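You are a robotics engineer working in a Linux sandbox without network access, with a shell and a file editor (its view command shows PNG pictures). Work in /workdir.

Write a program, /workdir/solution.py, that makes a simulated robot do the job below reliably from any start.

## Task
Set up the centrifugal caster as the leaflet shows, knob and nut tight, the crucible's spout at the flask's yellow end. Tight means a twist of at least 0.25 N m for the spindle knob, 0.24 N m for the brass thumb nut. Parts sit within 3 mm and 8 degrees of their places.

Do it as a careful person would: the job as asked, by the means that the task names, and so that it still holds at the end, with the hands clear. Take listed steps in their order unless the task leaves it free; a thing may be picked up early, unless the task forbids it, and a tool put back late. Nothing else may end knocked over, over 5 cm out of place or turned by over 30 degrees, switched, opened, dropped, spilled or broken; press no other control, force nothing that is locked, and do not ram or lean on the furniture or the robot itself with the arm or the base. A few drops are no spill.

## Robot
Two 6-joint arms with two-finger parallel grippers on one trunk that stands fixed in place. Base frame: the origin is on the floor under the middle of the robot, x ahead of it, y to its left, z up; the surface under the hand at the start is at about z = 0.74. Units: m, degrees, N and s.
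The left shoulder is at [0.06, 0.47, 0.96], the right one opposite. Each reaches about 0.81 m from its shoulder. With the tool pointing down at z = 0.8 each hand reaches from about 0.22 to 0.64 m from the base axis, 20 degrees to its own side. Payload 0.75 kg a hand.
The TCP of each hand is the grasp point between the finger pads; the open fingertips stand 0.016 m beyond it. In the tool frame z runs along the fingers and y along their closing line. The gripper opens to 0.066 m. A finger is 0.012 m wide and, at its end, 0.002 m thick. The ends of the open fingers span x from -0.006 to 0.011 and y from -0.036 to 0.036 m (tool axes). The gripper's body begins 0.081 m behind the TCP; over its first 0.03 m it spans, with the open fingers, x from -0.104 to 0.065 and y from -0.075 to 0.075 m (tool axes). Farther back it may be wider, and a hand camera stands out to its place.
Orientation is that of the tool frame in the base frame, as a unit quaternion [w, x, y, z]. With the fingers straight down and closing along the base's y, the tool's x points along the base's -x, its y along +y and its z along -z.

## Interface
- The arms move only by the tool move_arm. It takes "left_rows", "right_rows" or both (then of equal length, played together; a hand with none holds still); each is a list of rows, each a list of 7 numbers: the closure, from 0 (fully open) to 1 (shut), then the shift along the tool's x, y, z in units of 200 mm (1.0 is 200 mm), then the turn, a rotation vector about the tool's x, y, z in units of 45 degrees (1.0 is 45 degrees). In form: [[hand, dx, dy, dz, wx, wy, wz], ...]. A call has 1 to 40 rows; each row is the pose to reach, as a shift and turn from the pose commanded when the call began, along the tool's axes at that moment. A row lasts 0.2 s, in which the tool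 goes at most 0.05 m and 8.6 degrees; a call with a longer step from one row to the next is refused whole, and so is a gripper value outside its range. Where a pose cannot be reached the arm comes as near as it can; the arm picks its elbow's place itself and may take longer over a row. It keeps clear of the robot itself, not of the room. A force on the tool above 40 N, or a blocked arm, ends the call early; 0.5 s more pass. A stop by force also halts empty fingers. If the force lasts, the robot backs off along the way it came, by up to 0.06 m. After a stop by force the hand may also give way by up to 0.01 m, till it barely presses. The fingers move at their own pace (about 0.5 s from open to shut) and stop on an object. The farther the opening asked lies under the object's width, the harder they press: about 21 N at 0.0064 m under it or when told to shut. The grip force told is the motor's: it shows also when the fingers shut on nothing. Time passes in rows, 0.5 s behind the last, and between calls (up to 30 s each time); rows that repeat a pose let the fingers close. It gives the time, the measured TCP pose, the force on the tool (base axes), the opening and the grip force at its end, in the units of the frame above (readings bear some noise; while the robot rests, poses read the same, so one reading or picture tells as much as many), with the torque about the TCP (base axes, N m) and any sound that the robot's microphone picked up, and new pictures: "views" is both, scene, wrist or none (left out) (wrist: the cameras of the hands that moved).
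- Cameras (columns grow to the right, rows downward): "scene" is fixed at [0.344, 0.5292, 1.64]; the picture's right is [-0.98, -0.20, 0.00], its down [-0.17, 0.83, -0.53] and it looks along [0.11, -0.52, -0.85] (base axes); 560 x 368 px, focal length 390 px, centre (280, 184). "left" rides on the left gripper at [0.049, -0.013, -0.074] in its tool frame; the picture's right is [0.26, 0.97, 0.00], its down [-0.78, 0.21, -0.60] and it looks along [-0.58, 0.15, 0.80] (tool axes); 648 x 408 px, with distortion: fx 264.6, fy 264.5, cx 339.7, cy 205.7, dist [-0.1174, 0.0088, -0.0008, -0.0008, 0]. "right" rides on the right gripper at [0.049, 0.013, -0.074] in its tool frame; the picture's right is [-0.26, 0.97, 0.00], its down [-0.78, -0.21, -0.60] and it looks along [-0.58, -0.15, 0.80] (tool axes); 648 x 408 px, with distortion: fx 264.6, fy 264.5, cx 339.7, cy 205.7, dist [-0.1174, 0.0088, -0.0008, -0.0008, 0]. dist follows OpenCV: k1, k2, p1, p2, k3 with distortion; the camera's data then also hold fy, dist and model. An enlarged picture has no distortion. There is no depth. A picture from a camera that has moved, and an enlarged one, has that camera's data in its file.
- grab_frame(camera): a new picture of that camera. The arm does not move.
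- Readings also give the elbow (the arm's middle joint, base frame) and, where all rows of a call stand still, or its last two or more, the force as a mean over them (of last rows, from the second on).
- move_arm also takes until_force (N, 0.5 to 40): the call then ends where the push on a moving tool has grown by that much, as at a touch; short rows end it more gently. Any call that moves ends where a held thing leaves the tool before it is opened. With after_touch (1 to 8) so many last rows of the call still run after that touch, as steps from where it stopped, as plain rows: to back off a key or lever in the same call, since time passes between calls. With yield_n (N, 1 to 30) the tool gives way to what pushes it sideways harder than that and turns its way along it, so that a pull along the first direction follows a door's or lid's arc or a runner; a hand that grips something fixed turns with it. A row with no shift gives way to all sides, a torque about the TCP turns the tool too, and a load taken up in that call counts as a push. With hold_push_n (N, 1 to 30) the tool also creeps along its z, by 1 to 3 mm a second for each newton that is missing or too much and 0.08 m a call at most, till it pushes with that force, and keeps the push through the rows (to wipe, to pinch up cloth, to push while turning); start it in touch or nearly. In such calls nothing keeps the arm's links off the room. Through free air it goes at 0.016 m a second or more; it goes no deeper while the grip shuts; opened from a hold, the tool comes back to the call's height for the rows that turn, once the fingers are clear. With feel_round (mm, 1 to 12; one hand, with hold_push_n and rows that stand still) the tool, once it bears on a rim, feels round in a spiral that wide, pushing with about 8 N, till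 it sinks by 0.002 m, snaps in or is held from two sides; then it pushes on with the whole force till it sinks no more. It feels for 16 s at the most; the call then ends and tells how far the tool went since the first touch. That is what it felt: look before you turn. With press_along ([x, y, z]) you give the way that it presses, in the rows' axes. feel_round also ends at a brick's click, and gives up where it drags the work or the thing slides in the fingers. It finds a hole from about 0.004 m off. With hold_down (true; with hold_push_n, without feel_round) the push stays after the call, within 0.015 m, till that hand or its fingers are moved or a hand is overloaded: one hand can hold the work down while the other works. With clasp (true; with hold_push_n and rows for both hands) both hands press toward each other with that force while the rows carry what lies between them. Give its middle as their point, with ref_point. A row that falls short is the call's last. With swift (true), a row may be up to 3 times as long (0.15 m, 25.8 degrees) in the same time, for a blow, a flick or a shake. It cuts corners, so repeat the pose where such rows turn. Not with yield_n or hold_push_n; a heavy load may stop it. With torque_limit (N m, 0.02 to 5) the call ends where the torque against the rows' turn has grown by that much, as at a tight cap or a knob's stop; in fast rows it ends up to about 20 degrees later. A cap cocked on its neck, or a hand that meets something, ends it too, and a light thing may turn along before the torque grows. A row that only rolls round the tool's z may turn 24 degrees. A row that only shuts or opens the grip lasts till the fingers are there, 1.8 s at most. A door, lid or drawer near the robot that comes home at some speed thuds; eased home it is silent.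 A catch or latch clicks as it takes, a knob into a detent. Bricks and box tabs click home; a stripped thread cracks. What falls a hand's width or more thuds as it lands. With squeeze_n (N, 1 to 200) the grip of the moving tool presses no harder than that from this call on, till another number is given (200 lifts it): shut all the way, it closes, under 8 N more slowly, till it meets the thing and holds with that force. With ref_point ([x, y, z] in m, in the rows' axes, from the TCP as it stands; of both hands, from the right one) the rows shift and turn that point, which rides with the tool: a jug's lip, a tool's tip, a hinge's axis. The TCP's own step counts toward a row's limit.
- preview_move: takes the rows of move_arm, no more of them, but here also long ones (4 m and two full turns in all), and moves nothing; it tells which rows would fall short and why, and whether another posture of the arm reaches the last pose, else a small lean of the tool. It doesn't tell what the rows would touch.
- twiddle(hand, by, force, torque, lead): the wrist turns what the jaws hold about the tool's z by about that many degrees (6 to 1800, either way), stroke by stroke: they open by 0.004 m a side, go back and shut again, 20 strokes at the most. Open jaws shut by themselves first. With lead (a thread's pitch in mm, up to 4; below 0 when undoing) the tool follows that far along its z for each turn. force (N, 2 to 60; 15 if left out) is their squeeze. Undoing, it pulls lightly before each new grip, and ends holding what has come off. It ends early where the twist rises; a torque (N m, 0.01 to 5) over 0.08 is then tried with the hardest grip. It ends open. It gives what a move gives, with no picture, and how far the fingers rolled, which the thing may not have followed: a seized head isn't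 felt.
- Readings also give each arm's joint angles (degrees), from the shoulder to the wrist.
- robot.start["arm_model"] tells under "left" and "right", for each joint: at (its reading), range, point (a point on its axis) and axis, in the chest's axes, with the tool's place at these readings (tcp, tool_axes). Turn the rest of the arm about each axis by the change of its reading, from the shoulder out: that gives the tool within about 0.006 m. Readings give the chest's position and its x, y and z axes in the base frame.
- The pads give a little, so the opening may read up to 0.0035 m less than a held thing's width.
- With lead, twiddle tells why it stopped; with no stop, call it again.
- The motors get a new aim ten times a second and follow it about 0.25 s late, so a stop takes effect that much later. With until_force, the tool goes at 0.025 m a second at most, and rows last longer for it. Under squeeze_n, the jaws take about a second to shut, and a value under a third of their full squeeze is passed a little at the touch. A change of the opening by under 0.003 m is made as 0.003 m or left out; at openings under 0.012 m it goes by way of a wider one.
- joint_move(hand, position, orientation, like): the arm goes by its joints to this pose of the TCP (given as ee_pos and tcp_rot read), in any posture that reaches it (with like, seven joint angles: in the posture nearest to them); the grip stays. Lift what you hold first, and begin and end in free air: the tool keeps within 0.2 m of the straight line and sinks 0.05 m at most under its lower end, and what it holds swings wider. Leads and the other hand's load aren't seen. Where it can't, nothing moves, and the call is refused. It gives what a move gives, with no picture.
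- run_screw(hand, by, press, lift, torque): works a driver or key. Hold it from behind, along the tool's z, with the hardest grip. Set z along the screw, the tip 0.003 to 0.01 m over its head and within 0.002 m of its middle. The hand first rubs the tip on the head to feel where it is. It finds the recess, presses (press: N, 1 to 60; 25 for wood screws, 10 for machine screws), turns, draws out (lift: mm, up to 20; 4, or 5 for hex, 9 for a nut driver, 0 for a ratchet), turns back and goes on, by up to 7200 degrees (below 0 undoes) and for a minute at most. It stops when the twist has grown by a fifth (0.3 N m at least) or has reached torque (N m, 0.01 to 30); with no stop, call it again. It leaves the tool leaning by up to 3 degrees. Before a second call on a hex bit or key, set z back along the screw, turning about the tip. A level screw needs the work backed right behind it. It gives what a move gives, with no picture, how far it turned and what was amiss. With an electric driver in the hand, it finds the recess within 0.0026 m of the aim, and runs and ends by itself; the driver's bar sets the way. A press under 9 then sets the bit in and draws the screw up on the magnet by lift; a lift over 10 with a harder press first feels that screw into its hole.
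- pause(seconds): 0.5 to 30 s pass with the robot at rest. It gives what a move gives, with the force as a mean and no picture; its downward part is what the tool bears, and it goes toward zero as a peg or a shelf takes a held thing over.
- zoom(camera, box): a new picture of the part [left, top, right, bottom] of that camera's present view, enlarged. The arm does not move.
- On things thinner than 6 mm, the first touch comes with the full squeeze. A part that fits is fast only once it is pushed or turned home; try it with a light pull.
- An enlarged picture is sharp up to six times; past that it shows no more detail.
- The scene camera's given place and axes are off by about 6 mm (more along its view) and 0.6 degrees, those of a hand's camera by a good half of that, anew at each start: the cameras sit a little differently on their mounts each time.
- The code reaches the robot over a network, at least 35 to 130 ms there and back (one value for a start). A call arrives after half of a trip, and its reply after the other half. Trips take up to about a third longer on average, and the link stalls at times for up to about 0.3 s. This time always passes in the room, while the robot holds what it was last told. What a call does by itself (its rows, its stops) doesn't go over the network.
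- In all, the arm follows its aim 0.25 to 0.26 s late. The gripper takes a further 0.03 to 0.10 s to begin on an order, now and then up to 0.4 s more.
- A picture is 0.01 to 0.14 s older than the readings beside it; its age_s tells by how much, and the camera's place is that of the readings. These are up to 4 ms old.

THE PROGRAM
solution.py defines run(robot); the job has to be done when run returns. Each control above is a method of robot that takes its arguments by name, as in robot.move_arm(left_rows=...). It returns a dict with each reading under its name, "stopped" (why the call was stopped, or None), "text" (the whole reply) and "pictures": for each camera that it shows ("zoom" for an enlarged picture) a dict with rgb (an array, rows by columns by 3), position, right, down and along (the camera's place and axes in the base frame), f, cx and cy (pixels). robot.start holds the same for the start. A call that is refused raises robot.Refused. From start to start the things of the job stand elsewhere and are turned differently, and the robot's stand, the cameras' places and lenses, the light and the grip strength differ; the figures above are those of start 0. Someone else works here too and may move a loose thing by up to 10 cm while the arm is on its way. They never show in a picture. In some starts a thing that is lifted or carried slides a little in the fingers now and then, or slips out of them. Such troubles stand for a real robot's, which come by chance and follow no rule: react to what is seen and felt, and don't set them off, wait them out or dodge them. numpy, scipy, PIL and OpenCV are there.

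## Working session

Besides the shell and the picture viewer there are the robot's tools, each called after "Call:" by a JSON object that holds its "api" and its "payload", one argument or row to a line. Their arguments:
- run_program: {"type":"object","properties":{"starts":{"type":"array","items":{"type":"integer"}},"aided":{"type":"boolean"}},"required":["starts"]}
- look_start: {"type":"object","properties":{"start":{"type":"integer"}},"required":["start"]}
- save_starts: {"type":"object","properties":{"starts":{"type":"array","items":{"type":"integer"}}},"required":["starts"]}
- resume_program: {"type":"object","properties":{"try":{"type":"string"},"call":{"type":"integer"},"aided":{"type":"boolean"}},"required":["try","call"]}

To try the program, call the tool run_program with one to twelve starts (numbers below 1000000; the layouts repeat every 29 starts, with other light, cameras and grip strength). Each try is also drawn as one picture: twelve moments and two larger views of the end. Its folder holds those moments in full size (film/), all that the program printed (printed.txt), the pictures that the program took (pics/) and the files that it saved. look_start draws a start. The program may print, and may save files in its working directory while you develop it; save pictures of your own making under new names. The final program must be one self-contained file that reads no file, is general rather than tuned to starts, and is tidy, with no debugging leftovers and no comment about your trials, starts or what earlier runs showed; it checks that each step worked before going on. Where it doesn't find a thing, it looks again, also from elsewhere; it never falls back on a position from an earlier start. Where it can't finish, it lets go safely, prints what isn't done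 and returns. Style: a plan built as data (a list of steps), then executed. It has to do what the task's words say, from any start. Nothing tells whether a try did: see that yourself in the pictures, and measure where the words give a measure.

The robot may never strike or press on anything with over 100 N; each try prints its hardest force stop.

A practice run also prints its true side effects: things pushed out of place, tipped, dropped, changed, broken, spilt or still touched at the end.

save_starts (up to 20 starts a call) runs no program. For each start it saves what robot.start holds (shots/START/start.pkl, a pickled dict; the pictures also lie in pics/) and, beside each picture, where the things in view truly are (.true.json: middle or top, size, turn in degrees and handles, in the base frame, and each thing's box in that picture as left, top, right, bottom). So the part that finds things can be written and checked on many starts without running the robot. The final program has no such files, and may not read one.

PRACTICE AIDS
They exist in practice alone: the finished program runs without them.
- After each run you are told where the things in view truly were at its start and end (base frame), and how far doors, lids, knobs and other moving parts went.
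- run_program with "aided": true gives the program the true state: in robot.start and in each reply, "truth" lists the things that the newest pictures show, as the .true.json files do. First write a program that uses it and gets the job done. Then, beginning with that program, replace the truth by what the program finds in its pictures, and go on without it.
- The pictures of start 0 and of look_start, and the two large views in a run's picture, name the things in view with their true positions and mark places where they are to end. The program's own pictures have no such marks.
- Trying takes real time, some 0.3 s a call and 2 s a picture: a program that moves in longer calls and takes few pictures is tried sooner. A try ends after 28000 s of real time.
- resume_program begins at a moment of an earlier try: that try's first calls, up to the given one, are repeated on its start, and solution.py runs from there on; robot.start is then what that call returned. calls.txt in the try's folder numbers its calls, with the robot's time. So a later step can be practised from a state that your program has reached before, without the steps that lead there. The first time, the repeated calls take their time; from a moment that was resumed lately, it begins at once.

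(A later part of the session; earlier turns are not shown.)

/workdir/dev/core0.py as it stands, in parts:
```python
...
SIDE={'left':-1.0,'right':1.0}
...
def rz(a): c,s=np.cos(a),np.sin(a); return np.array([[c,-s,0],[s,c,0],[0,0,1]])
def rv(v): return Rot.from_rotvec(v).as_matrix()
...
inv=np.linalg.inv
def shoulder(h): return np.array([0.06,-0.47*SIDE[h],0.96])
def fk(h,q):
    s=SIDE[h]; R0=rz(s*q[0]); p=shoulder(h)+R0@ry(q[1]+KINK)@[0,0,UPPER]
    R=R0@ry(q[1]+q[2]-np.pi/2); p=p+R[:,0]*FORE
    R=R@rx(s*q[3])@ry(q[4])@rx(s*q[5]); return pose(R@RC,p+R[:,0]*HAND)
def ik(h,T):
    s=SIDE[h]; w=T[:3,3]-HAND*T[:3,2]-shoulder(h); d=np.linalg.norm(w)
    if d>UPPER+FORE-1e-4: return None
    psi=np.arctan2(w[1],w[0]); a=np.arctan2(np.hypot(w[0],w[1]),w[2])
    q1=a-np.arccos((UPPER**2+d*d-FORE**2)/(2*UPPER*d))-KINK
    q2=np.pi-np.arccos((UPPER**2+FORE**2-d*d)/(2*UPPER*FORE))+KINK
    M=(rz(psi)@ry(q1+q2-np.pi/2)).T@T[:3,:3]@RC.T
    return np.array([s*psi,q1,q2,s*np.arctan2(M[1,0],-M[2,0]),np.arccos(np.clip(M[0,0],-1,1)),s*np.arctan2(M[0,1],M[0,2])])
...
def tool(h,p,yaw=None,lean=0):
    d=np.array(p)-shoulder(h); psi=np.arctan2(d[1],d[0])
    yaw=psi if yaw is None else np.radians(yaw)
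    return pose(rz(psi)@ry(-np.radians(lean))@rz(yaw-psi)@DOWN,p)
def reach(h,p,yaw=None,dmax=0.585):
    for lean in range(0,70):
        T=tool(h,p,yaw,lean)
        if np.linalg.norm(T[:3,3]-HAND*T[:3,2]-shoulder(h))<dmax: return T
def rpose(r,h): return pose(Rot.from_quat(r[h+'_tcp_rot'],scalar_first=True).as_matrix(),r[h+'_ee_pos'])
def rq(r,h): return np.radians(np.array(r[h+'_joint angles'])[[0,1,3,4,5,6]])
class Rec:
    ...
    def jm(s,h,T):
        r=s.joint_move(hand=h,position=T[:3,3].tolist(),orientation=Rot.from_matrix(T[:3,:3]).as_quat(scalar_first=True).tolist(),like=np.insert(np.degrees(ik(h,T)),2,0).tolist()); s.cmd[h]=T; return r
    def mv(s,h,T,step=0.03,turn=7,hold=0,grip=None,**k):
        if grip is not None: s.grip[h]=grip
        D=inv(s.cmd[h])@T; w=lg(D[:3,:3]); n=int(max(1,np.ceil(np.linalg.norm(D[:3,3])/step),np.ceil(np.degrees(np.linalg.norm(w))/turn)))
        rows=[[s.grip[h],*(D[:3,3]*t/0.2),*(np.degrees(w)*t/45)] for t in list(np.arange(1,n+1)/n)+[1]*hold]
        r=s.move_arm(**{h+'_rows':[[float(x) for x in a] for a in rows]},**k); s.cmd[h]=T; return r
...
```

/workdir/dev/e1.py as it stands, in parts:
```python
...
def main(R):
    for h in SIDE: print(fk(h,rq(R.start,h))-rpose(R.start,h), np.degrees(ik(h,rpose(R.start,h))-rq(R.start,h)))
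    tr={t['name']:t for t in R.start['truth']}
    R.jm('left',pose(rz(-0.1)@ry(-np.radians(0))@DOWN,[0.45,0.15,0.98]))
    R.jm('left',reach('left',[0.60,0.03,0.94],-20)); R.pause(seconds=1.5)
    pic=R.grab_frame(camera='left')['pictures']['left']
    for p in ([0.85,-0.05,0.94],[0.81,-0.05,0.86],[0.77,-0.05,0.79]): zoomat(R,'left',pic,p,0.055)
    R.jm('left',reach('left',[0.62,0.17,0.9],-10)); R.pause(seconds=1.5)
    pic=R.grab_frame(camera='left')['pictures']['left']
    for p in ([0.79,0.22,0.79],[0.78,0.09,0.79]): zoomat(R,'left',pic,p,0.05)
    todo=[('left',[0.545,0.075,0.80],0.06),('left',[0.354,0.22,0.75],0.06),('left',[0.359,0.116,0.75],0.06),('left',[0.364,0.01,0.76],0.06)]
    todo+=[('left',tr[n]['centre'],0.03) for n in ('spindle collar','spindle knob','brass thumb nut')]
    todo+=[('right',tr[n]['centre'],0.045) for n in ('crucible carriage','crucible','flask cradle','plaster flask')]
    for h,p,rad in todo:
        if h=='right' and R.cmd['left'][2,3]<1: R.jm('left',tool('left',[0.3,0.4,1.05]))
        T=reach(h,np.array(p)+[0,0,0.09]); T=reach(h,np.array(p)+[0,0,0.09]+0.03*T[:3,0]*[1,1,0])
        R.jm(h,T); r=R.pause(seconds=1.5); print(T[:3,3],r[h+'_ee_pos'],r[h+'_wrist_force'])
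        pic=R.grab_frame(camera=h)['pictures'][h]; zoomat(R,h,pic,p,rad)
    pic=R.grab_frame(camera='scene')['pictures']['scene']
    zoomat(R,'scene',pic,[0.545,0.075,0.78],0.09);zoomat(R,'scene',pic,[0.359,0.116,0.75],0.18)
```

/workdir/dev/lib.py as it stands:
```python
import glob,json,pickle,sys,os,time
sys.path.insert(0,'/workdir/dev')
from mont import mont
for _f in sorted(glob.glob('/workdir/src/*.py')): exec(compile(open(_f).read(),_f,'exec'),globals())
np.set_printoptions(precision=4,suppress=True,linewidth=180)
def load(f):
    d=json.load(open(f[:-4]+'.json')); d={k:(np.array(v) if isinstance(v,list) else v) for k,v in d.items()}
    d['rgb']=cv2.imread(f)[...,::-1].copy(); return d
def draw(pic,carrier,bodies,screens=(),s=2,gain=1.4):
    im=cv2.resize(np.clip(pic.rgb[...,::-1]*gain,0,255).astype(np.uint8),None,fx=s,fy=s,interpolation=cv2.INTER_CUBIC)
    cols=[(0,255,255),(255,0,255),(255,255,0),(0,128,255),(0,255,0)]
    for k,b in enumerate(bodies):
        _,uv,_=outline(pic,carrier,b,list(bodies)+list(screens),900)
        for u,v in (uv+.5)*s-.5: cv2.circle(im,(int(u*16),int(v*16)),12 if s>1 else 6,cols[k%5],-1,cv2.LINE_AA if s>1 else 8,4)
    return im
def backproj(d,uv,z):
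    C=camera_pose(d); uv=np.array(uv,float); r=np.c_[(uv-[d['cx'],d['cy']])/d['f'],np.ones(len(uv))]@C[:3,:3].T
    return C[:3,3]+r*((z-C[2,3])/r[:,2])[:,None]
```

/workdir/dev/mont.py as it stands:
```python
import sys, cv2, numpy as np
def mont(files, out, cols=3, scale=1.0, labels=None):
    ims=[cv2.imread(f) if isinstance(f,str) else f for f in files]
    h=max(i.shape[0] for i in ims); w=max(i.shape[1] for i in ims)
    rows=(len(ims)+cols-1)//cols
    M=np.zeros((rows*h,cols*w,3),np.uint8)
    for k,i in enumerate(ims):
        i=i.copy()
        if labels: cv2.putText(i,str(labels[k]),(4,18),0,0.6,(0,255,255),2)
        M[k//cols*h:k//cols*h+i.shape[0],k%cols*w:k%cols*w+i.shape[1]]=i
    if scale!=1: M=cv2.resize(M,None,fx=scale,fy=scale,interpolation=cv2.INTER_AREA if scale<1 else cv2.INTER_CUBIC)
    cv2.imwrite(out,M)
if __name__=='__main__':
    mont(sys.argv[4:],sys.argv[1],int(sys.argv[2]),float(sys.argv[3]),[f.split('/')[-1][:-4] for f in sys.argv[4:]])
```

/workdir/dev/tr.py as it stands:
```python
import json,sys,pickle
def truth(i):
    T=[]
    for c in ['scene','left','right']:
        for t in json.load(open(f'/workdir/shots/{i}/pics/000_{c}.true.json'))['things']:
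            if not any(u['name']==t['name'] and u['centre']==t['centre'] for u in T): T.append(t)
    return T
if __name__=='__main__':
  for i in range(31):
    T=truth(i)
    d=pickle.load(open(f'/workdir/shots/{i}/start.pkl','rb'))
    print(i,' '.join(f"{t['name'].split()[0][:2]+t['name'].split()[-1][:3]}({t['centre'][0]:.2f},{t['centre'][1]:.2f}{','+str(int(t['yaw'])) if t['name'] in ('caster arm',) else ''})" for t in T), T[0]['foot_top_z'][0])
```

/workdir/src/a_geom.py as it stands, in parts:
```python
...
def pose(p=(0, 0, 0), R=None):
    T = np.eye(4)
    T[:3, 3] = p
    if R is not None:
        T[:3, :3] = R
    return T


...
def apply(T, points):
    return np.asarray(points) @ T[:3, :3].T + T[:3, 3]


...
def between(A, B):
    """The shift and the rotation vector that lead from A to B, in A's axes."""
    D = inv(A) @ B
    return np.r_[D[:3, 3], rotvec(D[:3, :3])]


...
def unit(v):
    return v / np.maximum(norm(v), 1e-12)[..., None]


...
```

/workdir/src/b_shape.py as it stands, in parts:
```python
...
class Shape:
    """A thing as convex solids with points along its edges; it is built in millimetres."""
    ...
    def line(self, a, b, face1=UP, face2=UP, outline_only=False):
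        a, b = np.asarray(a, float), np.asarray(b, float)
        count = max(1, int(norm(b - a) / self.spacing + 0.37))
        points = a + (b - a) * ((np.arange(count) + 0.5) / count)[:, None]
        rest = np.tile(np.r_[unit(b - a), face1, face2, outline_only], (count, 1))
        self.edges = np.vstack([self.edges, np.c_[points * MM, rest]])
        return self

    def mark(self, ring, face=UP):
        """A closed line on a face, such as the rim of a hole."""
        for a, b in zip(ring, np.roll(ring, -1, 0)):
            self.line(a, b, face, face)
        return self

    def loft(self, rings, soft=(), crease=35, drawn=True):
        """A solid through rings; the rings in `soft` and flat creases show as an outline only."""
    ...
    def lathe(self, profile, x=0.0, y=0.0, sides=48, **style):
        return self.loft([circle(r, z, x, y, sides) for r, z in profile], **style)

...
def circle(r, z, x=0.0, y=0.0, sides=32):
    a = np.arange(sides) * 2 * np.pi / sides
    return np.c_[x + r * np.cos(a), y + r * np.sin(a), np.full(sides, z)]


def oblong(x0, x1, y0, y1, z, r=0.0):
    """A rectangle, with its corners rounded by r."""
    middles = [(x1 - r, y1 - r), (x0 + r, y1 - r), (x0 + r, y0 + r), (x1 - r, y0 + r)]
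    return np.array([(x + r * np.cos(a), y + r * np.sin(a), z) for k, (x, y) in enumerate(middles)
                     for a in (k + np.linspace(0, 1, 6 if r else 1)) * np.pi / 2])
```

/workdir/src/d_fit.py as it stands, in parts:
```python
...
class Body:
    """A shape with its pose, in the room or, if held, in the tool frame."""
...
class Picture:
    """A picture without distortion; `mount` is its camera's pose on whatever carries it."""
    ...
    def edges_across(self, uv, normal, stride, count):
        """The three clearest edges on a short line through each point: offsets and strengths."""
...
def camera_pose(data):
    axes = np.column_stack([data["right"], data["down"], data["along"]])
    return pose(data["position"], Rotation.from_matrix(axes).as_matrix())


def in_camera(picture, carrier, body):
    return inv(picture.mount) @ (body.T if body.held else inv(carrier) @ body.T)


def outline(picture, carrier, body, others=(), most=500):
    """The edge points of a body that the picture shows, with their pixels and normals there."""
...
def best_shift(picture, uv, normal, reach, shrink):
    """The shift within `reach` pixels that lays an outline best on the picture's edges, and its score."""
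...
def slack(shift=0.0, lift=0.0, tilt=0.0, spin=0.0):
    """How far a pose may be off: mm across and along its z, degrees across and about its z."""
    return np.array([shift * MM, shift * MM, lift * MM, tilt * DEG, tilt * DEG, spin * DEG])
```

```bash
cd /workdir; cat > dev/dims.py <<'E'
from lib import *
import lib
from scipy.spatial import cKDTree
from types import SimpleNamespace as NS
def pin(s,x,y,r,z0,z1,cr,cz,sides=24): return s.lathe([(r,z0),(r,z1-cz),(r-cr,z1)],x,y,sides)
def base(d):
    s=Shape(3)
    s.loft([oblong(-d.px+e,d.px-e,-d.py+e,d.py-e,z,d.pr-e*0.9) for e,z in ((d.pe,0),(0.3*d.pe,0.3*d.pe),(0,d.pe),(0,d.pz-d.pe),(0.3*d.pe,d.pz-0.3*d.pe),(d.pe,d.pz))],soft=range(6))
    s.lathe([(d.dr0,d.pz),(d.dr,d.dz),(d.dr2,d.dz2),(d.dr3,d.dz3)],soft=(1,2,3))
    s.spacing=1.5
    s.lathe([(d.hr,d.dz3),(d.hr,d.hz-1),(d.hr-1,d.hz)],soft=(0,))
    s.spacing=1
    s.lathe([(d.kr,d.hz),(d.kr,d.kz)],sides=24,soft=(1,))
    pin(s,0,0,d.sr,d.kz,d.sz,d.sc,d.sc); pin(s,d.nx,0,d.nr,d.hz,d.nz,d.nc,d.ncz)
    for a in (-1,1):
        for b in (-1,1): s.mark(circle(d.wr,d.pz+0.3,a*d.wx,b*d.wy,16))
    return s
def arm(d):
    s=Shape(3)
    s.box(d.x0,d.x0+332,-d.w,d.w,0,d.t).box(d.ex,d.x0+332,-d.ew,d.ew,d.t,d.ez)
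    s.spacing=1
    s.mark(circle(d.hr,d.t)).mark(circle(d.gr,d.t,d.gx,0,24))
    pin(s,d.sx,0,d.sr,d.t,d.sz,d.sc,d.sc)
    for x,y in ((d.p1,0),(d.p2,0),(d.p3,d.py),(d.p3,-d.py)): pin(s,x,y,d.pr,d.t,d.pz,d.pc,d.pcz,16)
    return s
def ring(d): return Shape().lathe([(d.r,0),(d.r,d.h)],sides=int(d.n),crease=25).mark(circle(d.hole,d.h))
def carriage(d):
    s=Shape()
    s.box(-d.x,d.x,-d.y,d.y,0,d.f,drawn=False)
    for a in (-1,1):
        s.box(*sorted((a*d.ix,a*d.x)),-d.y,d.y,0,d.h,drawn=False).box(-d.x,d.x,*sorted((a*d.iy,a*d.y)),0,d.h,drawn=False)
        s.mark(circle(d.hr,d.f,a*d.hx,0,20))
    s.edges=np.vstack([s.edges,Shape().box(-d.x,d.x,-d.y,d.y,0.3,d.h).edges])
    s.mark(oblong(-d.ix,d.ix,-d.iy,d.iy,d.h)).mark(oblong(-d.ix+.3,d.ix-.3,-d.iy+.3,d.iy-.3,d.f))
    return s
def cradle(d):
    s=Shape()
    s.box(-d.x,d.x,-d.v,d.v,0,d.f,drawn=False)
    for a in (-1,1):
        s.loft([[(x,a*y,z) for y,z in ((d.v,0),(d.y,0),(d.y,d.h),(d.t,d.h),(d.v,d.f))] for x in (-d.x,d.x)],crease=20)
        s.mark(circle(d.hr,d.f,0,a*d.hy,20))
        s.line((a*d.x,-d.v,d.f),(a*d.x,d.v,d.f),UP,(a,0,0)).line((a*d.x,-d.v,0),(a*d.x,d.v,0),-UP,(a,0,0))
    s.edges=s.edges[(abs(abs(s.edges[:,1])-d.v*MM)>1e-7)|(s.edges[:,2]>(d.f-.01)*MM)]
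    return s
def crucible(d):
    s=Shape()
    s.loft([oblong(-d.x+e,d.x-e,-d.y+e,d.y-e,z,d.r-e*.5) for e,z in ((d.e0,0),(d.e1,d.z1),(0,d.z2),(d.e3,d.h))],soft=range(4))
    s.mark(oblong(-d.x+d.w,d.x-d.w,-d.y+d.w,d.y-d.w,d.h-.3,d.ri))
    s.loft([circle(r,x,0,d.sz,24)[:,[2,0,1]] for r,x in ((d.sr0,d.x-1),(d.sr,d.sx-d.sc),(d.sr-d.sc,d.sx))],soft=range(3))
    return s
def flask(d):
    s=Shape()
    s.loft([circle(d.r,x,0,25,48)[:,[2,0,1]] for x in (-d.l,d.l)])
    for x in (d.b0,d.b1):
        c=circle(d.r+.1,x,0,25,48)[:,[2,0,1]]
        for a,b in zip(c,np.roll(c,-1,0)): n=unit((a+b)/2-(x,0,25)); s.line(a,b,n,n)
    s.mark(circle(d.ri,-d.l,0,25,48)[:,[2,0,1]],(-1,0,0)).mark(circle(d.ri,d.l,0,25,48)[:,[2,0,1]],(1,0,0))
    return s
MAKE=dict(base=base,arm=arm,collar=ring,knob=ring,nut=ring,large=ring,small=ring,carriage=carriage,cradle=cradle,crucible=crucible,flask=flask)
D=dict(base=dict(px=80,py=70,pr=3,pe=2.5,pz=8,dr0=62,dr=62,dz=38,dr2=58,dz2=44,dr3=48,dz3=48,hr=35,hz=58,kr=6,kz=66,sr=5,sz=96,sc=1,nx=24,nr=3,nz=66,nc=1,ncz=1.5,wr=4,wx=67,wy=57),
 arm=dict(x0=-150,w=20,ew=20,t=10,ex=174,ez=66,hr=6.5,gr=3.5,gx=24,sx=-122,sr=4,sz=60,sc=1,p1=50,p2=81,p3=138,py=11,pr=2.5,pz=16,pc=1,pcz=1.5),
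 collar=dict(r=16,h=10,n=48,hole=5.5),knob=dict(r=21,h=20,n=8,hole=5.3),nut=dict(r=15.5,h=14,n=12,hole=4.3),large=dict(r=26,h=12,n=48,hole=4.5),small=dict(r=20,h=12,n=48,hole=4.5),
 carriage=dict(x=31.7,y=24.7,h=15.7,f=6,ix=27,iy=20,hr=3,hx=15.5),cradle=dict(x=20,y=28,h=25,t=25,v=11,f=8,hr=3,hy=11),
 crucible=dict(x=26,y=19,r=10,h=36,e0=3,e1=1,z1=3,z2=33,e3=1.5,w=4.5,ri=6,sz=24,sr0=8,sr=8,sx=40,sc=2),
 flask=dict(r=25,l=30,b0=-28,b1=-21,ri=23))
if os.path.exists('/workdir/dev/dims.json'):
    for k,v in json.load(open('/workdir/dev/dims.json')).items(): D.setdefault(k,{}).update(v)
def mk(k,**o): return MAKE[k](NS(**{**D[k],**o}))
lib.SHAPES=SHAPES={k:mk(k) for k in MAKE}
def locate(pic,car,b,reach,shrink,yaws=(0,),others=()):
    best=None;T0=b.T
    for y in yaws:
        b.T=T0@pose(R=rz(y*DEG)); _,uv,n=outline(pic,car,b,others,150); sh,sc=best_shift(pic,uv,n,reach,shrink)
        if best is None or sc>best[0]: best=(sc,sh,b.T)
    sc,sh,T=best; C=car@pic.mount; z=apply(inv(C),T[:3,3])[2]
    b.T=pose(C[:3,:3]@np.r_[sh*z/pic.f,0])@T; return sc
def refine(obs,kind,names,rounds=4,prior=2.0,width=1.2,free=slack(20,20,10,10)):
    """obs: (pic,carrier,body,screens)"""
    for it in range(rounds):
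        s0=SHAPES[kind]=mk(kind); tree=cKDTree(s0.edges[:,:3]); dP=[]
        for n in names:
            for e in (1e-3,-1e-3):
                s1=mk(kind,**{n:D[kind][n]+e})
                if s1.edges.shape==s0.edges.shape: dP.append((s1.edges[:,:3]-s0.edges[:,:3])/e); break
        dP=np.array(dP); H=np.eye(len(names))/prior**2; g=np.zeros(len(names)); w=width*(2 if it<rounds//2 else 1)
        for pic,car,b,scr in obs:
            b.shape=s0; fit([pic],car,slack(),{b:free},scr,6)
            P,uv,n=outline(pic,car,b,scr,1500); off,st=pic.edges_across(uv,n,1,8)
            sh=st*np.exp(-.5*(off/w)**2); sh*=st/(sh.sum(1,keepdims=True)+.15)
            C=in_camera(pic,car,b);X=apply(C,P); sl=np.c_[n,-(n*X[:,:2]).sum(1)/X[:,2]]*pic.f/X[:,2:]@C[:3,:3]
            J=np.c_[sl,np.cross(P,sl),np.einsum('knj,nj->nk',dP[:,tree.query(P)[1]],sl)]
            A=J.T@(J*sh.sum(1)[:,None]); v=J.T@(sh*off).sum(1); A[:6,:6]+=np.diag(1/np.maximum(free,1e-7)**2)
            K=A[6:,:6]@np.linalg.inv(A[:6,:6]); H+=A[6:,6:]-K@A[:6,6:]; g+=v[6:]-K@v[:6]
        x=np.linalg.solve(H,g)
        for n,e in zip(names,x): D[kind][n]=round(float(D[kind][n]+e),3)
    SHAPES[kind]=mk(kind)
    for o in obs:o[2].shape=SHAPES[kind]
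    print(kind,' '.join(f'{n}={D[kind][n]:.2f}({s:.2f})' for n,s in zip(names,np.sqrt(np.diag(np.linalg.inv(H))))),'sup',np.round([o[2].support for o in obs],2))
def savedims(): json.dump(D,open('/workdir/dev/dims.json','w'))
NAMES={'caster arm':'arm','spindle collar':'collar','large counterweight':'large','small counterweight':'small','crucible carriage':'carriage','crucible':'crucible','flask cradle':'cradle','plaster flask':'flask','spindle knob':'knob','brass thumb nut':'nut'}
def truepose(t):
    k=NAMES[t['name']]; T=pose([*t['centre'][:2],t['foot_top_z'][0]],rz(t['yaw']*DEG))
    if k=='arm': T=T@pose([-(D['arm']['x0']+166)*MM,0,0])
    if k=='crucible': T=T@pose([-7*MM,0,0])
    if k=='flask': T[2,3]=t['centre'][2]-0.025
    return T
E
cat > dev/t1.py <<'E'
from dims import *
from tr import truth
P='/workdir/runs/008_start0/pics/'
TT={NAMES[t['name']]:truepose(t) for t in truth(0) if t['name'] in NAMES}; TT['base']=pose([0.5536,0.063,0.74],rz(-90*DEG))
ims=[]
for f,k in [('068','base'),('018','base'),('069','arm'),('023','arm'),('027','arm'),('032','arm'),('037','collar'),('041','knob'),('052','carriage'),('057','crucible'),('061','cradle'),('066','flask')]:
    d=load(P+f+'_zoom.png');pic=Picture(d);car=camera_pose(d);b=Body(k,TT[k]);t=time.time()
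    sc=locate(pic,car,b,150,6,(-4,0,4));t1=time.time(); fit([pic],car,slack(),{b:slack(10,10,4,4)},reach=20)
    print(f,k,round(sc,2),round(b.support,2),b.seen,between(TT[k],b.T)/slack(1,1,1,1),round(t1-t,2),round(time.time()-t1,2))
    ims.append(draw(pic,car,[b],s=1))
mont(ims,'/workdir/dev/a.png',3)
E
cd dev; python3 t1.py
```

```text
068 base 0.6 0.61 490 [  4.3454   1.8181 -10.7705  -0.4867   0.0738  -0.1238] 0.01 0.03
018 base 0.52 0.55 454 [11.4954  6.8235  4.8661  3.6744 -1.1496  1.1765] 0.01 0.02
069 arm 0.37 0.64 491 [-30.8917  -0.666  -11.7088  -2.7281   1.6913   0.0852] 0.0 0.02
023 arm 0.39 0.64 466 [ 3.8796  2.7635 -1.8874  0.9867  1.2783  1.0765] 0.0 0.02
027 arm 0.43 0.46 436 [ 0.6922 -0.2946  6.9105 10.3082  4.5336  1.6219] 0.0 0.02
032 arm 0.48 0.49 413 [ 6.5572 -2.1314  5.1453  2.1946  1.9318  1.9811] 0.0 0.02
037 collar 0.53 0.9 115 [-0.7907  2.4188 -1.1601  1.8785  1.3227  3.8722] 0.0 0.01
041 knob 0.66 0.8 205 [ 1.463  -1.6851 -1.1295 -1.5476 -1.9655  0.4863] 0.0 0.02
052 carriage 0.67 0.64 442 [-0.3152  3.3463  4.4888  3.181   0.2809  3.9895] 0.0 0.02
057 crucible 0.7 0.82 182 [-1.0363  3.2658  4.9856  2.9123  1.0348  3.3624] 0.0 0.02
061 cradle 0.54 0.64 341 [0.5103 1.1611 2.7386 0.9539 2.168  4.0498] 0.0 0.02
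066 flask 0.32 0.33 360 [ 8.6927  1.0644 -8.3231  1.3489  0.6412 -3.8095] 0.0 0.02
```

View /workdir/dev/a.png

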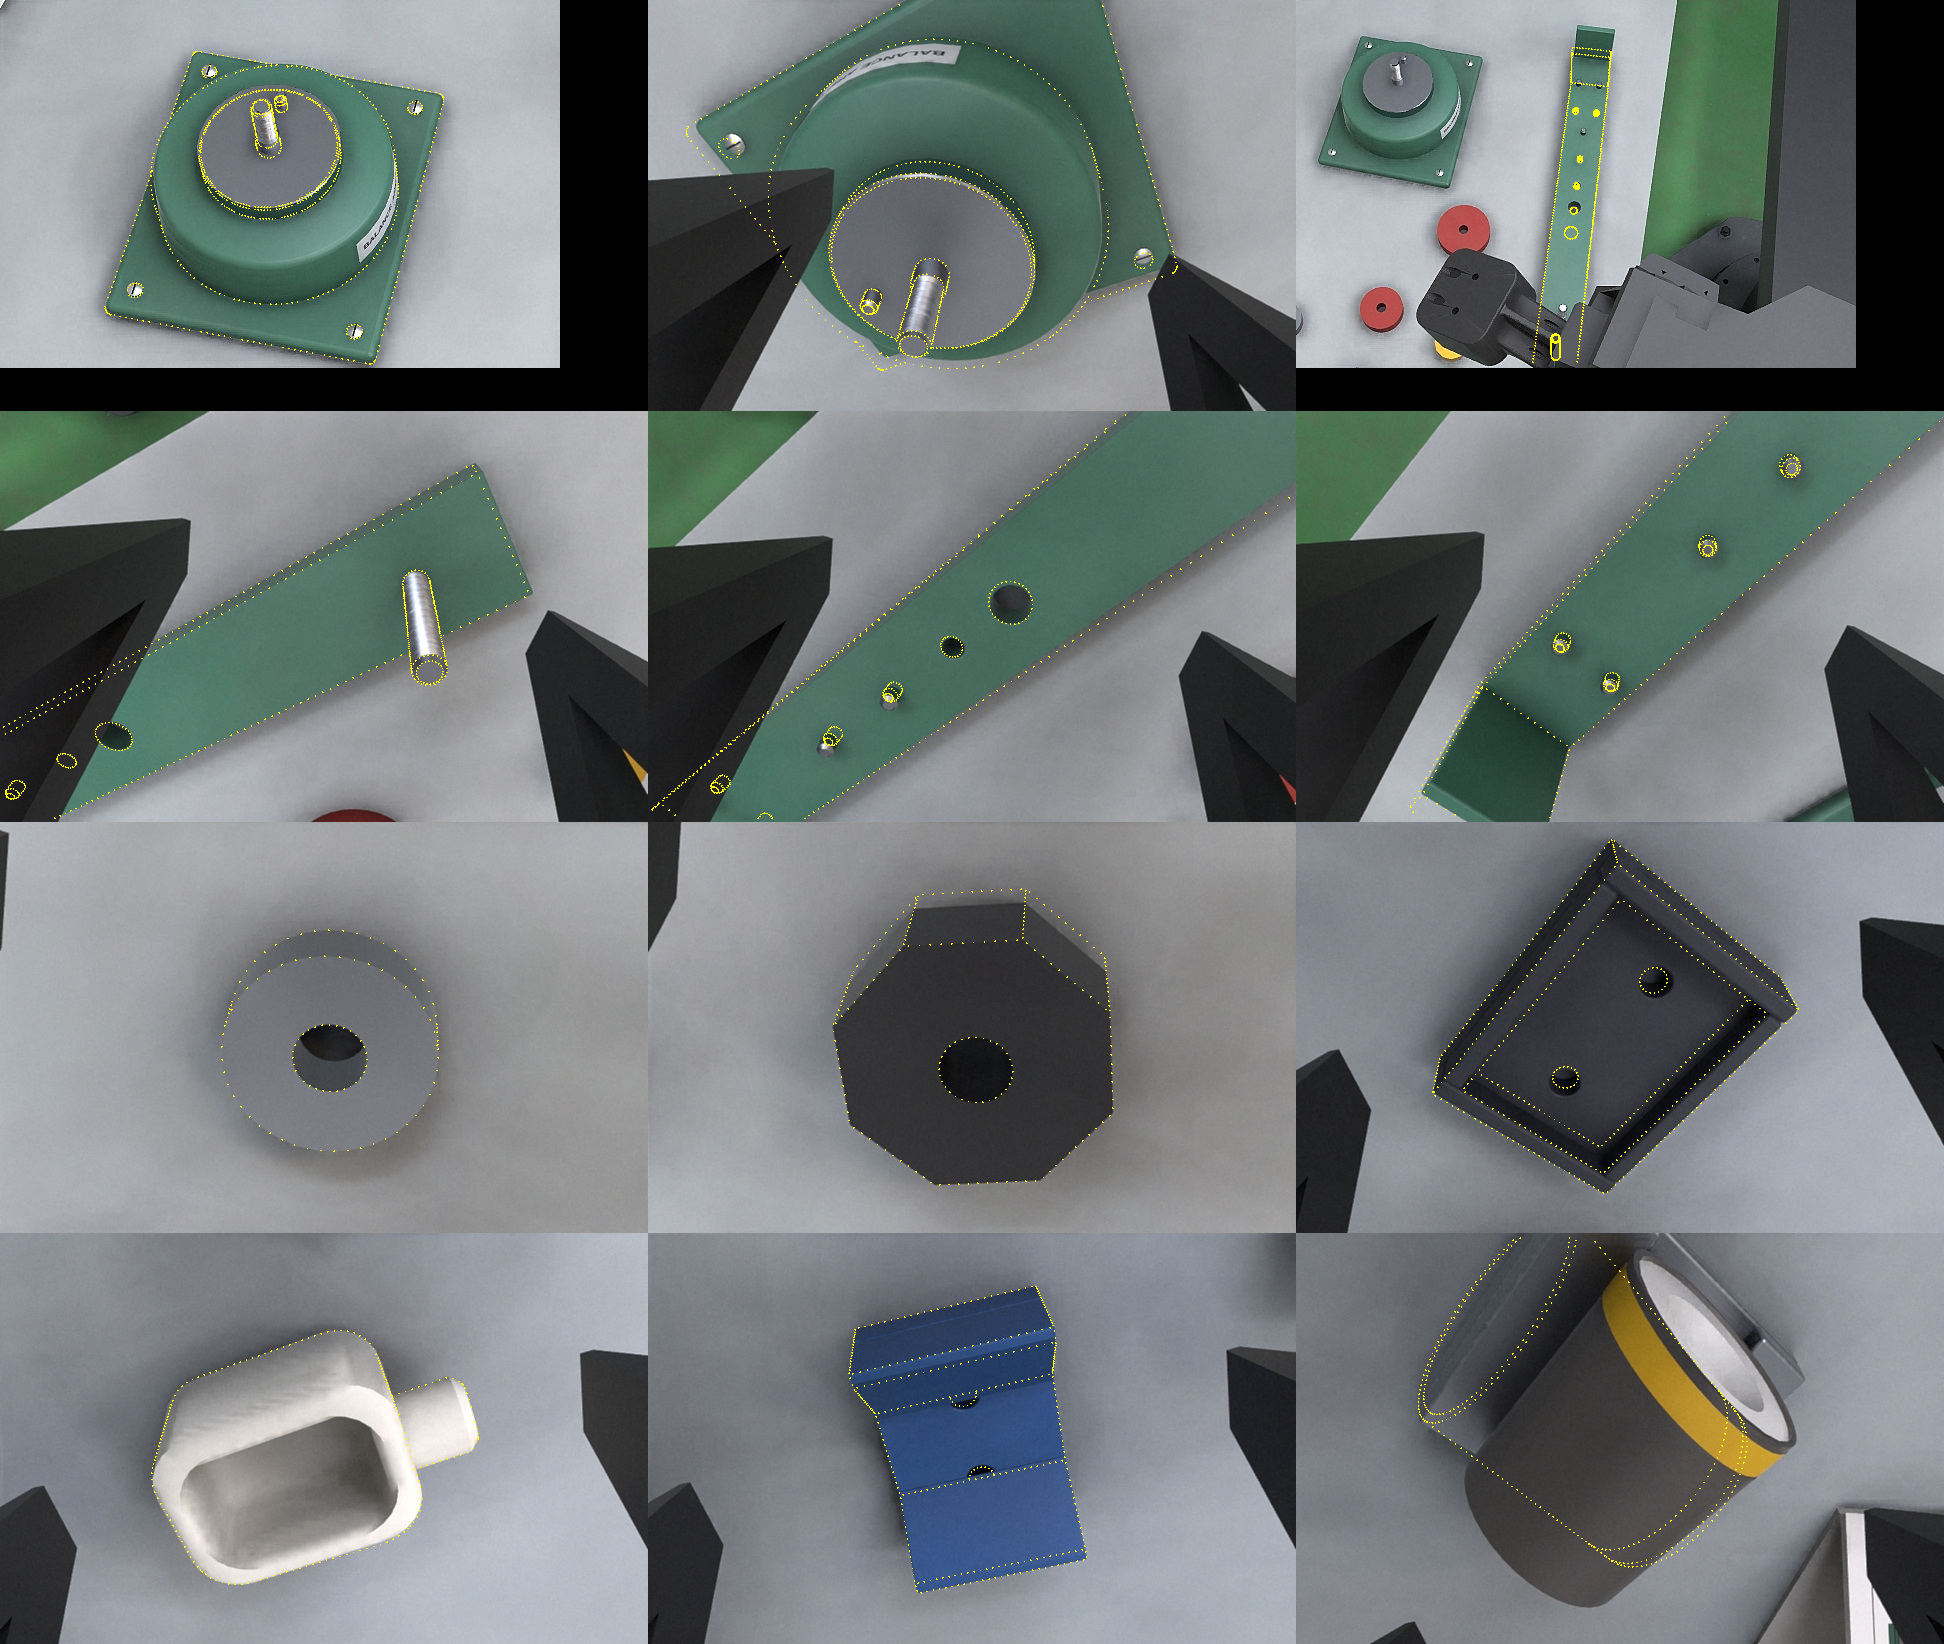

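```bash
cd /workdir; cat >> dev/core0.py <<'E'
MOUNT={'left':pose(rv([-0.544,-0.4175,1.264]),[0.0485,-0.0128,-0.0746]),'right':pose(rv([-0.45,-0.582,1.7585]),[0.0485,0.0132,-0.0743])}
def zoomat(R,h,r,p,rad):
    if h=='scene':
        pic=R.start['pictures']['scene']; C=pose(np.c_[pic['right'],pic['down'],pic['along']],pic['position'])
    else: pic=R.start['pictures'][h]; C=rpose(r,h)@MOUNT[h]
    X=(inv(C)@np.r_[p,1]); z=X[2]; x,y=X[:2]/z
    r2=x*x+y*y; k=1-0.1174*r2+0.0088*r2*r2 if 'dist' in pic else 1
    u,v=pic['cx']+pic['f']*x*k,pic['cy']+pic['f']*y*k; s=rad*pic['f']/z
    H,W=pic['rgb'].shape[:2]
    return R.zoom(camera=h,box=[int(max(0,u-s*1.55)),int(max(0,v-s)),int(min(W,u+s*1.55)),int(min(H,v+s))])
def tag(R,t): R.log[-1][2]['tag']=t
E
cat > dev/e2.py <<'E'
def main(R):
    tr={t['name']:t for t in R.start['truth']}
    B=np.array([0.5536,0.063,0.79])
    rng=np.random.default_rng(int(R.start['pictures']['scene']['f']*10))
    for h in SIDE: R.jm(h,tool(h,[0.25,-0.45*SIDE[h],1.1]))
    r=R.pause(seconds=1)
    zoomat(R,'scene',r,B-[0,0,0.01],0.1);tag(R,'base');zoomat(R,'scene',r,[0.43,0.1,0.75],0.2);tag(R,'both')
    for h in SIDE:
        R.jm(h,tool(h,[0.52,-0.30*SIDE[h],0.86],0,10))
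        for g in (0.3,0.6,0.8,1,0):
            r=R.mv(h,R.cmd[h],grip=g,hold=3); R.zoom(camera=h,box=[160,80,520,310]); tag(R,'finger')
        for dz,yaw,dm in ((0.10,-40,0.57),(0.10,30,0.56),(0.14,0,0.53),(0.2,0,0.585)):
            psi=np.degrees(np.arctan2(*(B-shoulder(h))[1::-1]))
            p=B+[0,0,dz]-(rz(np.radians(psi))@[0.02 if h=='left' else 0.07,0,0])
            R.jm(h,reach(h,p,psi+yaw,dm)); r=R.pause(seconds=1.5); zoomat(R,h,r,B-[0,0,0.01],0.085);tag(R,'base')
            if dz<0.11: zoomat(R,h,r,B+[0,0,0.02],0.035);tag(R,'base')
        todo=[('caster arm',[0.354,0.22,0.76],0.06),('caster arm',[0.359,0.116,0.75],0.06),('caster arm',[0.364,0.01,0.76],0.06),*[(n,tr[n]['centre'],0.033) for n in ('spindle collar','spindle knob','brass thumb nut','large counterweight')]] if h=='left' else [(n,tr[n]['centre'],0.047) for n in ('crucible carriage','crucible','flask cradle','plaster flask')]
        for n,p,rad in todo:
          for k in range(2):
            psi=np.degrees(np.arctan2(*(np.array(p)-shoulder(h))[1::-1])); yaw=psi+(rng.uniform(-100,100) if k else rng.uniform(-20,20))
            q=np.array(p)+[0,0,0.085]-(rz(np.radians(yaw))@[0.03 if k else 0.1,0,0])
            T=reach(h,q,yaw)
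            if not k and T[2,2]<-0.9: T=tool(h,q,yaw,25)
            R.jm(h,T); r=R.pause(seconds=1.5); zoomat(R,h,r,p,rad); tag(R,n)
            if n=='caster arm': R.zoom(camera=h,box=[60,0,600,340]); tag(R,n)
        R.jm(h,tool(h,[0.25,-0.45*SIDE[h],1.1]))
E
cat dev/core0.py dev/e2.py > solution.py
```

```text
(no output)
```

Call:
{"api": "run_program", "payload": {
  "starts": [0,29],
  "aided": true
}}

```text
start 0: the program ran to its end; ended at 155 s after 129 calls; force stops 0; side effects: none; picture: runs/009_start0/film.png
truly, at the start (base frame, m): caster arm middle [0.359, 0.116, 0.773], turned -87.0 degrees; spindle collar middle [0.604, 0.298, 0.745], turned -92.0 degrees; large counterweight middle [0.46, 0.178, 0.746], turned 74.0 degrees; large counterweight middle [0.675, 0.251, 0.746], turned 68.0 degrees; small counterweight middle [0.518, 0.269, 0.746], turned 152.0 degrees; crucible carriage middle [0.369, -0.235, 0.748], turned 160.0 degrees; crucible middle [0.459, -0.217, 0.758], turned 124.0 degrees; flask cradle middle [0.518, -0.313, 0.752], turned 103.0 degrees; plaster flask middle [0.684, -0.201, 0.771], turned -126.0 degrees; spindle knob middle [0.515, 0.348, 0.75], turned 70.0 degrees; brass thumb nut middle [0.446, 0.288, 0.747], turned -137.0 degrees
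truly, at the end (base frame, m): caster arm middle [0.359, 0.116, 0.773], turned -87.0 degrees; spindle collar middle [0.604, 0.298, 0.745], turned -92.0 degrees; large counterweight middle [0.46, 0.178, 0.746], turned 74.0 degrees; large counterweight middle [0.675, 0.251, 0.746], turned 68.0 degrees; small counterweight middle [0.518, 0.269, 0.746], turned 152.0 degrees; crucible carriage middle [0.369, -0.235, 0.748], turned 160.0 degrees; crucible middle [0.459, -0.217, 0.758], turned 124.0 degrees; flask cradle middle [0.518, -0.313, 0.752], turned 103.0 degrees; plaster flask middle [0.684, -0.201, 0.771], turned -126.0 degrees; spindle knob middle [0.515, 0.348, 0.75], turned 70.0 degrees; brass thumb nut middle [0.446, 0.288, 0.747], turned -137.0 degrees; green wax ring middle [0.4, -0.465, 0.764], turned 0.0 degrees; pink wax ring middle [0.4, -0.415, 0.765], turned 0.0 degrees; pink wax ring middle [0.4, -0.515, 0.765], turned 0.0 degrees; blue wax ring middle [0.45, -0.465, 0.764], turned 0.0 degrees; pink wax ring middle [0.45, -0.415, 0.765], turned 0.0 degrees

start 29: the program ran to its end; ended at 145 s after 129 calls; force stops 0; side effects: none; picture: runs/009_start29/film.png
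truly, at the start (base frame, m): caster arm middle [0.359, 0.116, 0.773], turned -87.0 degrees; spindle collar middle [0.604, 0.298, 0.745], turned -92.0 degrees; large counterweight middle [0.46, 0.178, 0.746], turned 74.0 degrees; large counterweight middle [0.675, 0.251, 0.746], turned 68.0 degrees; small counterweight middle [0.518, 0.269, 0.746], turned 152.0 degrees; crucible carriage middle [0.369, -0.235, 0.748], turned 160.0 degrees; crucible middle [0.459, -0.217, 0.758], turned 124.0 degrees; flask cradle middle [0.518, -0.313, 0.752], turned 103.0 degrees; plaster flask middle [0.684, -0.201, 0.771], turned -126.0 degrees; spindle knob middle [0.515, 0.348, 0.75], turned 70.0 degrees; brass thumb nut middle [0.446, 0.288, 0.747], turned -137.0 degrees; pink wax ring middle [0.4, -0.415, 0.765], turned 0.0 degrees; pink wax ring middle [0.45, -0.415, 0.765], turned 0.0 degrees; pink wax ring middle [0.5, -0.415, 0.765], turned 0.0 degrees; green wax ring middle [0.4, -0.465, 0.764], turned 0.0 degrees; blue wax ring middle [0.45, -0.465, 0.764], turned 0.0 degrees
truly, at the end (base frame, m): caster arm middle [0.359, 0.116, 0.773], turned -87.0 degrees; spindle collar middle [0.604, 0.298, 0.745], turned -92.0 degrees; large counterweight middle [0.46, 0.178, 0.746], turned 74.0 degrees; large counterweight middle [0.675, 0.251, 0.746], turned 68.0 degrees; small counterweight middle [0.518, 0.269, 0.746], turned 152.0 degrees; crucible carriage middle [0.369, -0.235, 0.748], turned 160.0 degrees; crucible middle [0.459, -0.217, 0.758], turned 124.0 degrees; flask cradle middle [0.518, -0.313, 0.752], turned 103.0 degrees; plaster flask middle [0.684, -0.201, 0.771], turned -126.0 degrees; spindle knob middle [0.515, 0.348, 0.75], turned 70.0 degrees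; brass thumb nut middle [0.446, 0.288, 0.747], turned -137.0 degrees; green wax ring middle [0.4, -0.465, 0.764], turned 0.0 degrees; pink wax ring middle [0.4, -0.415, 0.765], turned 0.0 degrees; pink wax ring middle [0.4, -0.515, 0.765], turned 0.0 degrees; blue wax ring middle [0.45, -0.465, 0.764], turned 0.0 degrees; pink wax ring middle [0.45, -0.415, 0.765], turned 0.0 degrees
```

```bash
cd /workdir; ls -l --time-style=full-iso runs/*_start{0,29}/log.* | tail -4
cat > dev/e3.py <<'E'
def main(R):
    B=np.array([0.5536,0.063,0.79]); h='left'
    T=reach(h,B+[0,0,0.10],None,0.57); R.jm(h,T); q0=ik(h,T)
    def rec(q,t):
        r=R.pause(seconds=0.5); r=R.log[-1][2]; r['q']=q; zoomat(R,h,r,B-[0,0,0.01],0.08); tag(R,t)
    for k in range(6):
        r=R.pause(seconds=0.5); print(r['time'],np.degrees(rq(r,h)-q0),r[h+'_ee_pos'],r[h+'_wrist_force'],r[h+'_ft_torque'])
    for js in ((0,),(1,),(2,),(3,),(4,),(5,)):
        for a in (1,2,3,2.5,2,1.5,1,0.5,0,-1,-2,-3,-2.5,-2,-1.5,-1,-.5,0):
            q=q0.copy(); q[list(js)]+=np.radians(a)*(0.6 if js[0]<3 else 1.5)
            R.mv(h,fk(h,q)); R.log[-1][2]['q']=q; rec(q,js)
E
```

```text
-rw-r--r-- 1 agent agent 484467 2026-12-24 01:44:39.054367680 +0000 runs/009_start0/log.pkl
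-rw-r--r-- 1 agent agent      0 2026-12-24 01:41:36.058375898 +0000 runs/009_start0/log.txt
-rw-r--r-- 1 agent agent 487387 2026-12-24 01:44:30.662368057 +0000 runs/009_start29/log.pkl
-rw-r--r-- 1 agent agent      0 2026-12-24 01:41:37.798375820 +0000 runs/009_start29/log.txt
```

```bash
cd /workdir; cat dev/core0.py dev/e3.py > solution.py; cat >> dev/lib.py <<'E'
def runlog(run):
    L=pickle.load(open(f'/workdir/runs/{run}/log.pkl','rb')); fs=sorted(glob.glob(f'/workdir/runs/{run}/pics/*_zoom.png'),key=lambda f:int(f.split('/')[-1].split('_')[0])); k=0; last=L[0][2]
    for n,a,r in L:
        if 'left_ee_pos' in r: last=r
        if n=='zoom': r['file']=fs[k]; r['last']=last; k+=1
    return L
def rpose(r,h): return pose(r[h+'_ee_pos'],Rotation.from_quat(r[h+'_tcp_rot'],scalar_first=True).as_matrix())
E
cd dev; python3 - <<'E'
from lib import *
L=runlog('009_start0')
F=[r for n,a,r in L if r.get('tag')=='finger']
print([(r['last']['left_finger_gap'],r['last']['right_finger_gap']) for r in F])
mont([np.clip((cv2.imread(r['file'])/255.)**0.55*300,0,255).astype(np.uint8) for r in [F[i] for i in (4,1,3,9,6,8)]],'a.png',3)
print(F[0]['pictures'])
E
```

```text
[(0.0461, 0.0659), (0.0259, 0.0659), (0.013, 0.0659), (0.0, 0.0659), (0.0658, 0.0659), (0.0658, 0.0461), (0.0658, 0.0259), (0.0658, 0.013), (0.0658, 0.0), (0.0658, 0.0654)]
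{'zoom': {'position': array([0.4578, 0.293 , 0.9211]), 'right': array([-0.2482,  0.9647, -0.088 ]), 'down': array([0.6819, 0.2385, 0.6914]), 'along': array([ 0.688 ,  0.1116, -0.7171]), 'f': 430.3, 'cx': 322.5, 'cy': 225.0, 'age_s': 0.027}}
```

View /workdir/dev/a.png

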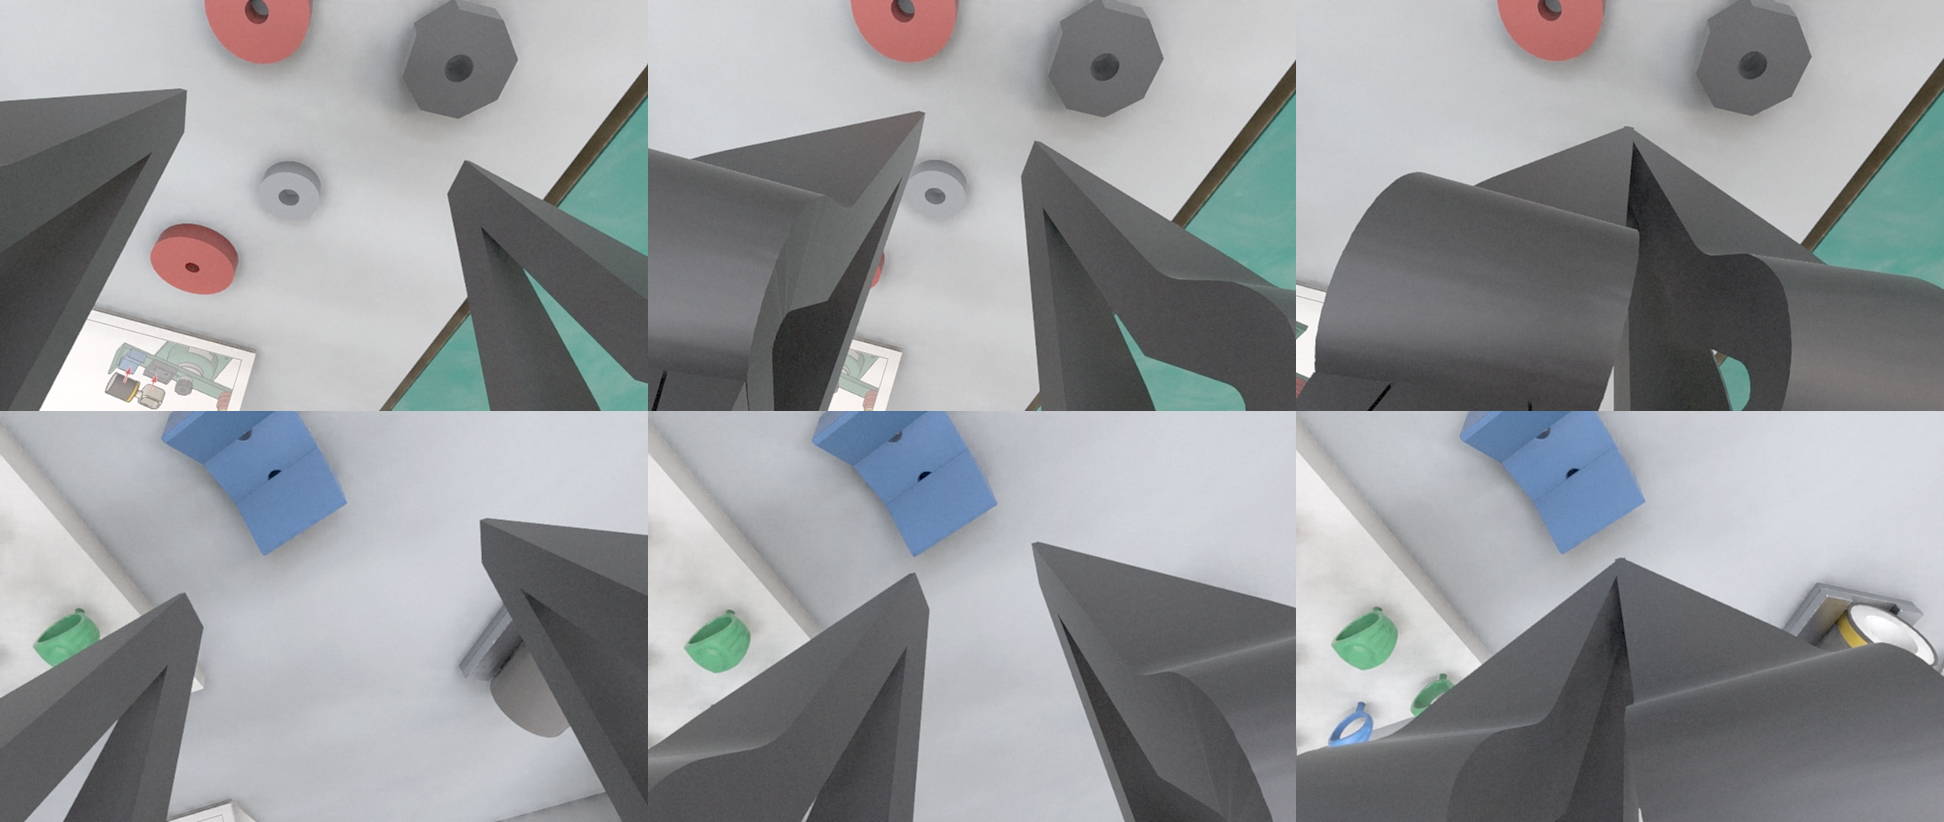

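Call:
{"api": "run_program", "payload": {
  "starts": [0],
  "aided": true
}}

```text
start 0: the program ran to its end; ended at 231 s after 331 calls; force stops 0; side effects: none; picture: runs/010_start0/film.png
truly, at the start (base frame, m): caster arm middle [0.359, 0.116, 0.773], turned -87.0 degrees; spindle collar middle [0.604, 0.298, 0.745], turned -92.0 degrees; large counterweight middle [0.46, 0.178, 0.746], turned 74.0 degrees; large counterweight middle [0.675, 0.251, 0.746], turned 68.0 degrees; small counterweight middle [0.518, 0.269, 0.746], turned 152.0 degrees; crucible carriage middle [0.369, -0.235, 0.748], turned 160.0 degrees; crucible middle [0.459, -0.217, 0.758], turned 124.0 degrees; flask cradle middle [0.518, -0.313, 0.752], turned 103.0 degrees; plaster flask middle [0.684, -0.201, 0.771], turned -126.0 degrees; spindle knob middle [0.515, 0.348, 0.75], turned 70.0 degrees; brass thumb nut middle [0.446, 0.288, 0.747], turned -137.0 degrees
truly, at the end (base frame, m): caster arm middle [0.359, 0.116, 0.773], turned -87.0 degrees; spindle collar middle [0.604, 0.298, 0.745], turned -92.0 degrees; large counterweight middle [0.46, 0.178, 0.746], turned 74.0 degrees; large counterweight middle [0.675, 0.251, 0.746], turned 68.0 degrees; small counterweight middle [0.518, 0.269, 0.746], turned 152.0 degrees; crucible carriage middle [0.369, -0.235, 0.748], turned 160.0 degrees; crucible middle [0.459, -0.217, 0.758], turned 124.0 degrees; flask cradle middle [0.518, -0.313, 0.752], turned 103.0 degrees; plaster flask middle [0.684, -0.201, 0.771], turned -126.0 degrees; spindle knob middle [0.515, 0.348, 0.75], turned 70.0 degrees; brass thumb nut middle [0.446, 0.288, 0.747], turned -137.0 degrees; leaflet middle [0.846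, 0.084, 0.873], turned -95.0 degrees; flask rest middle [0.685, -0.2, 0.746], turned -126.0 degrees
```

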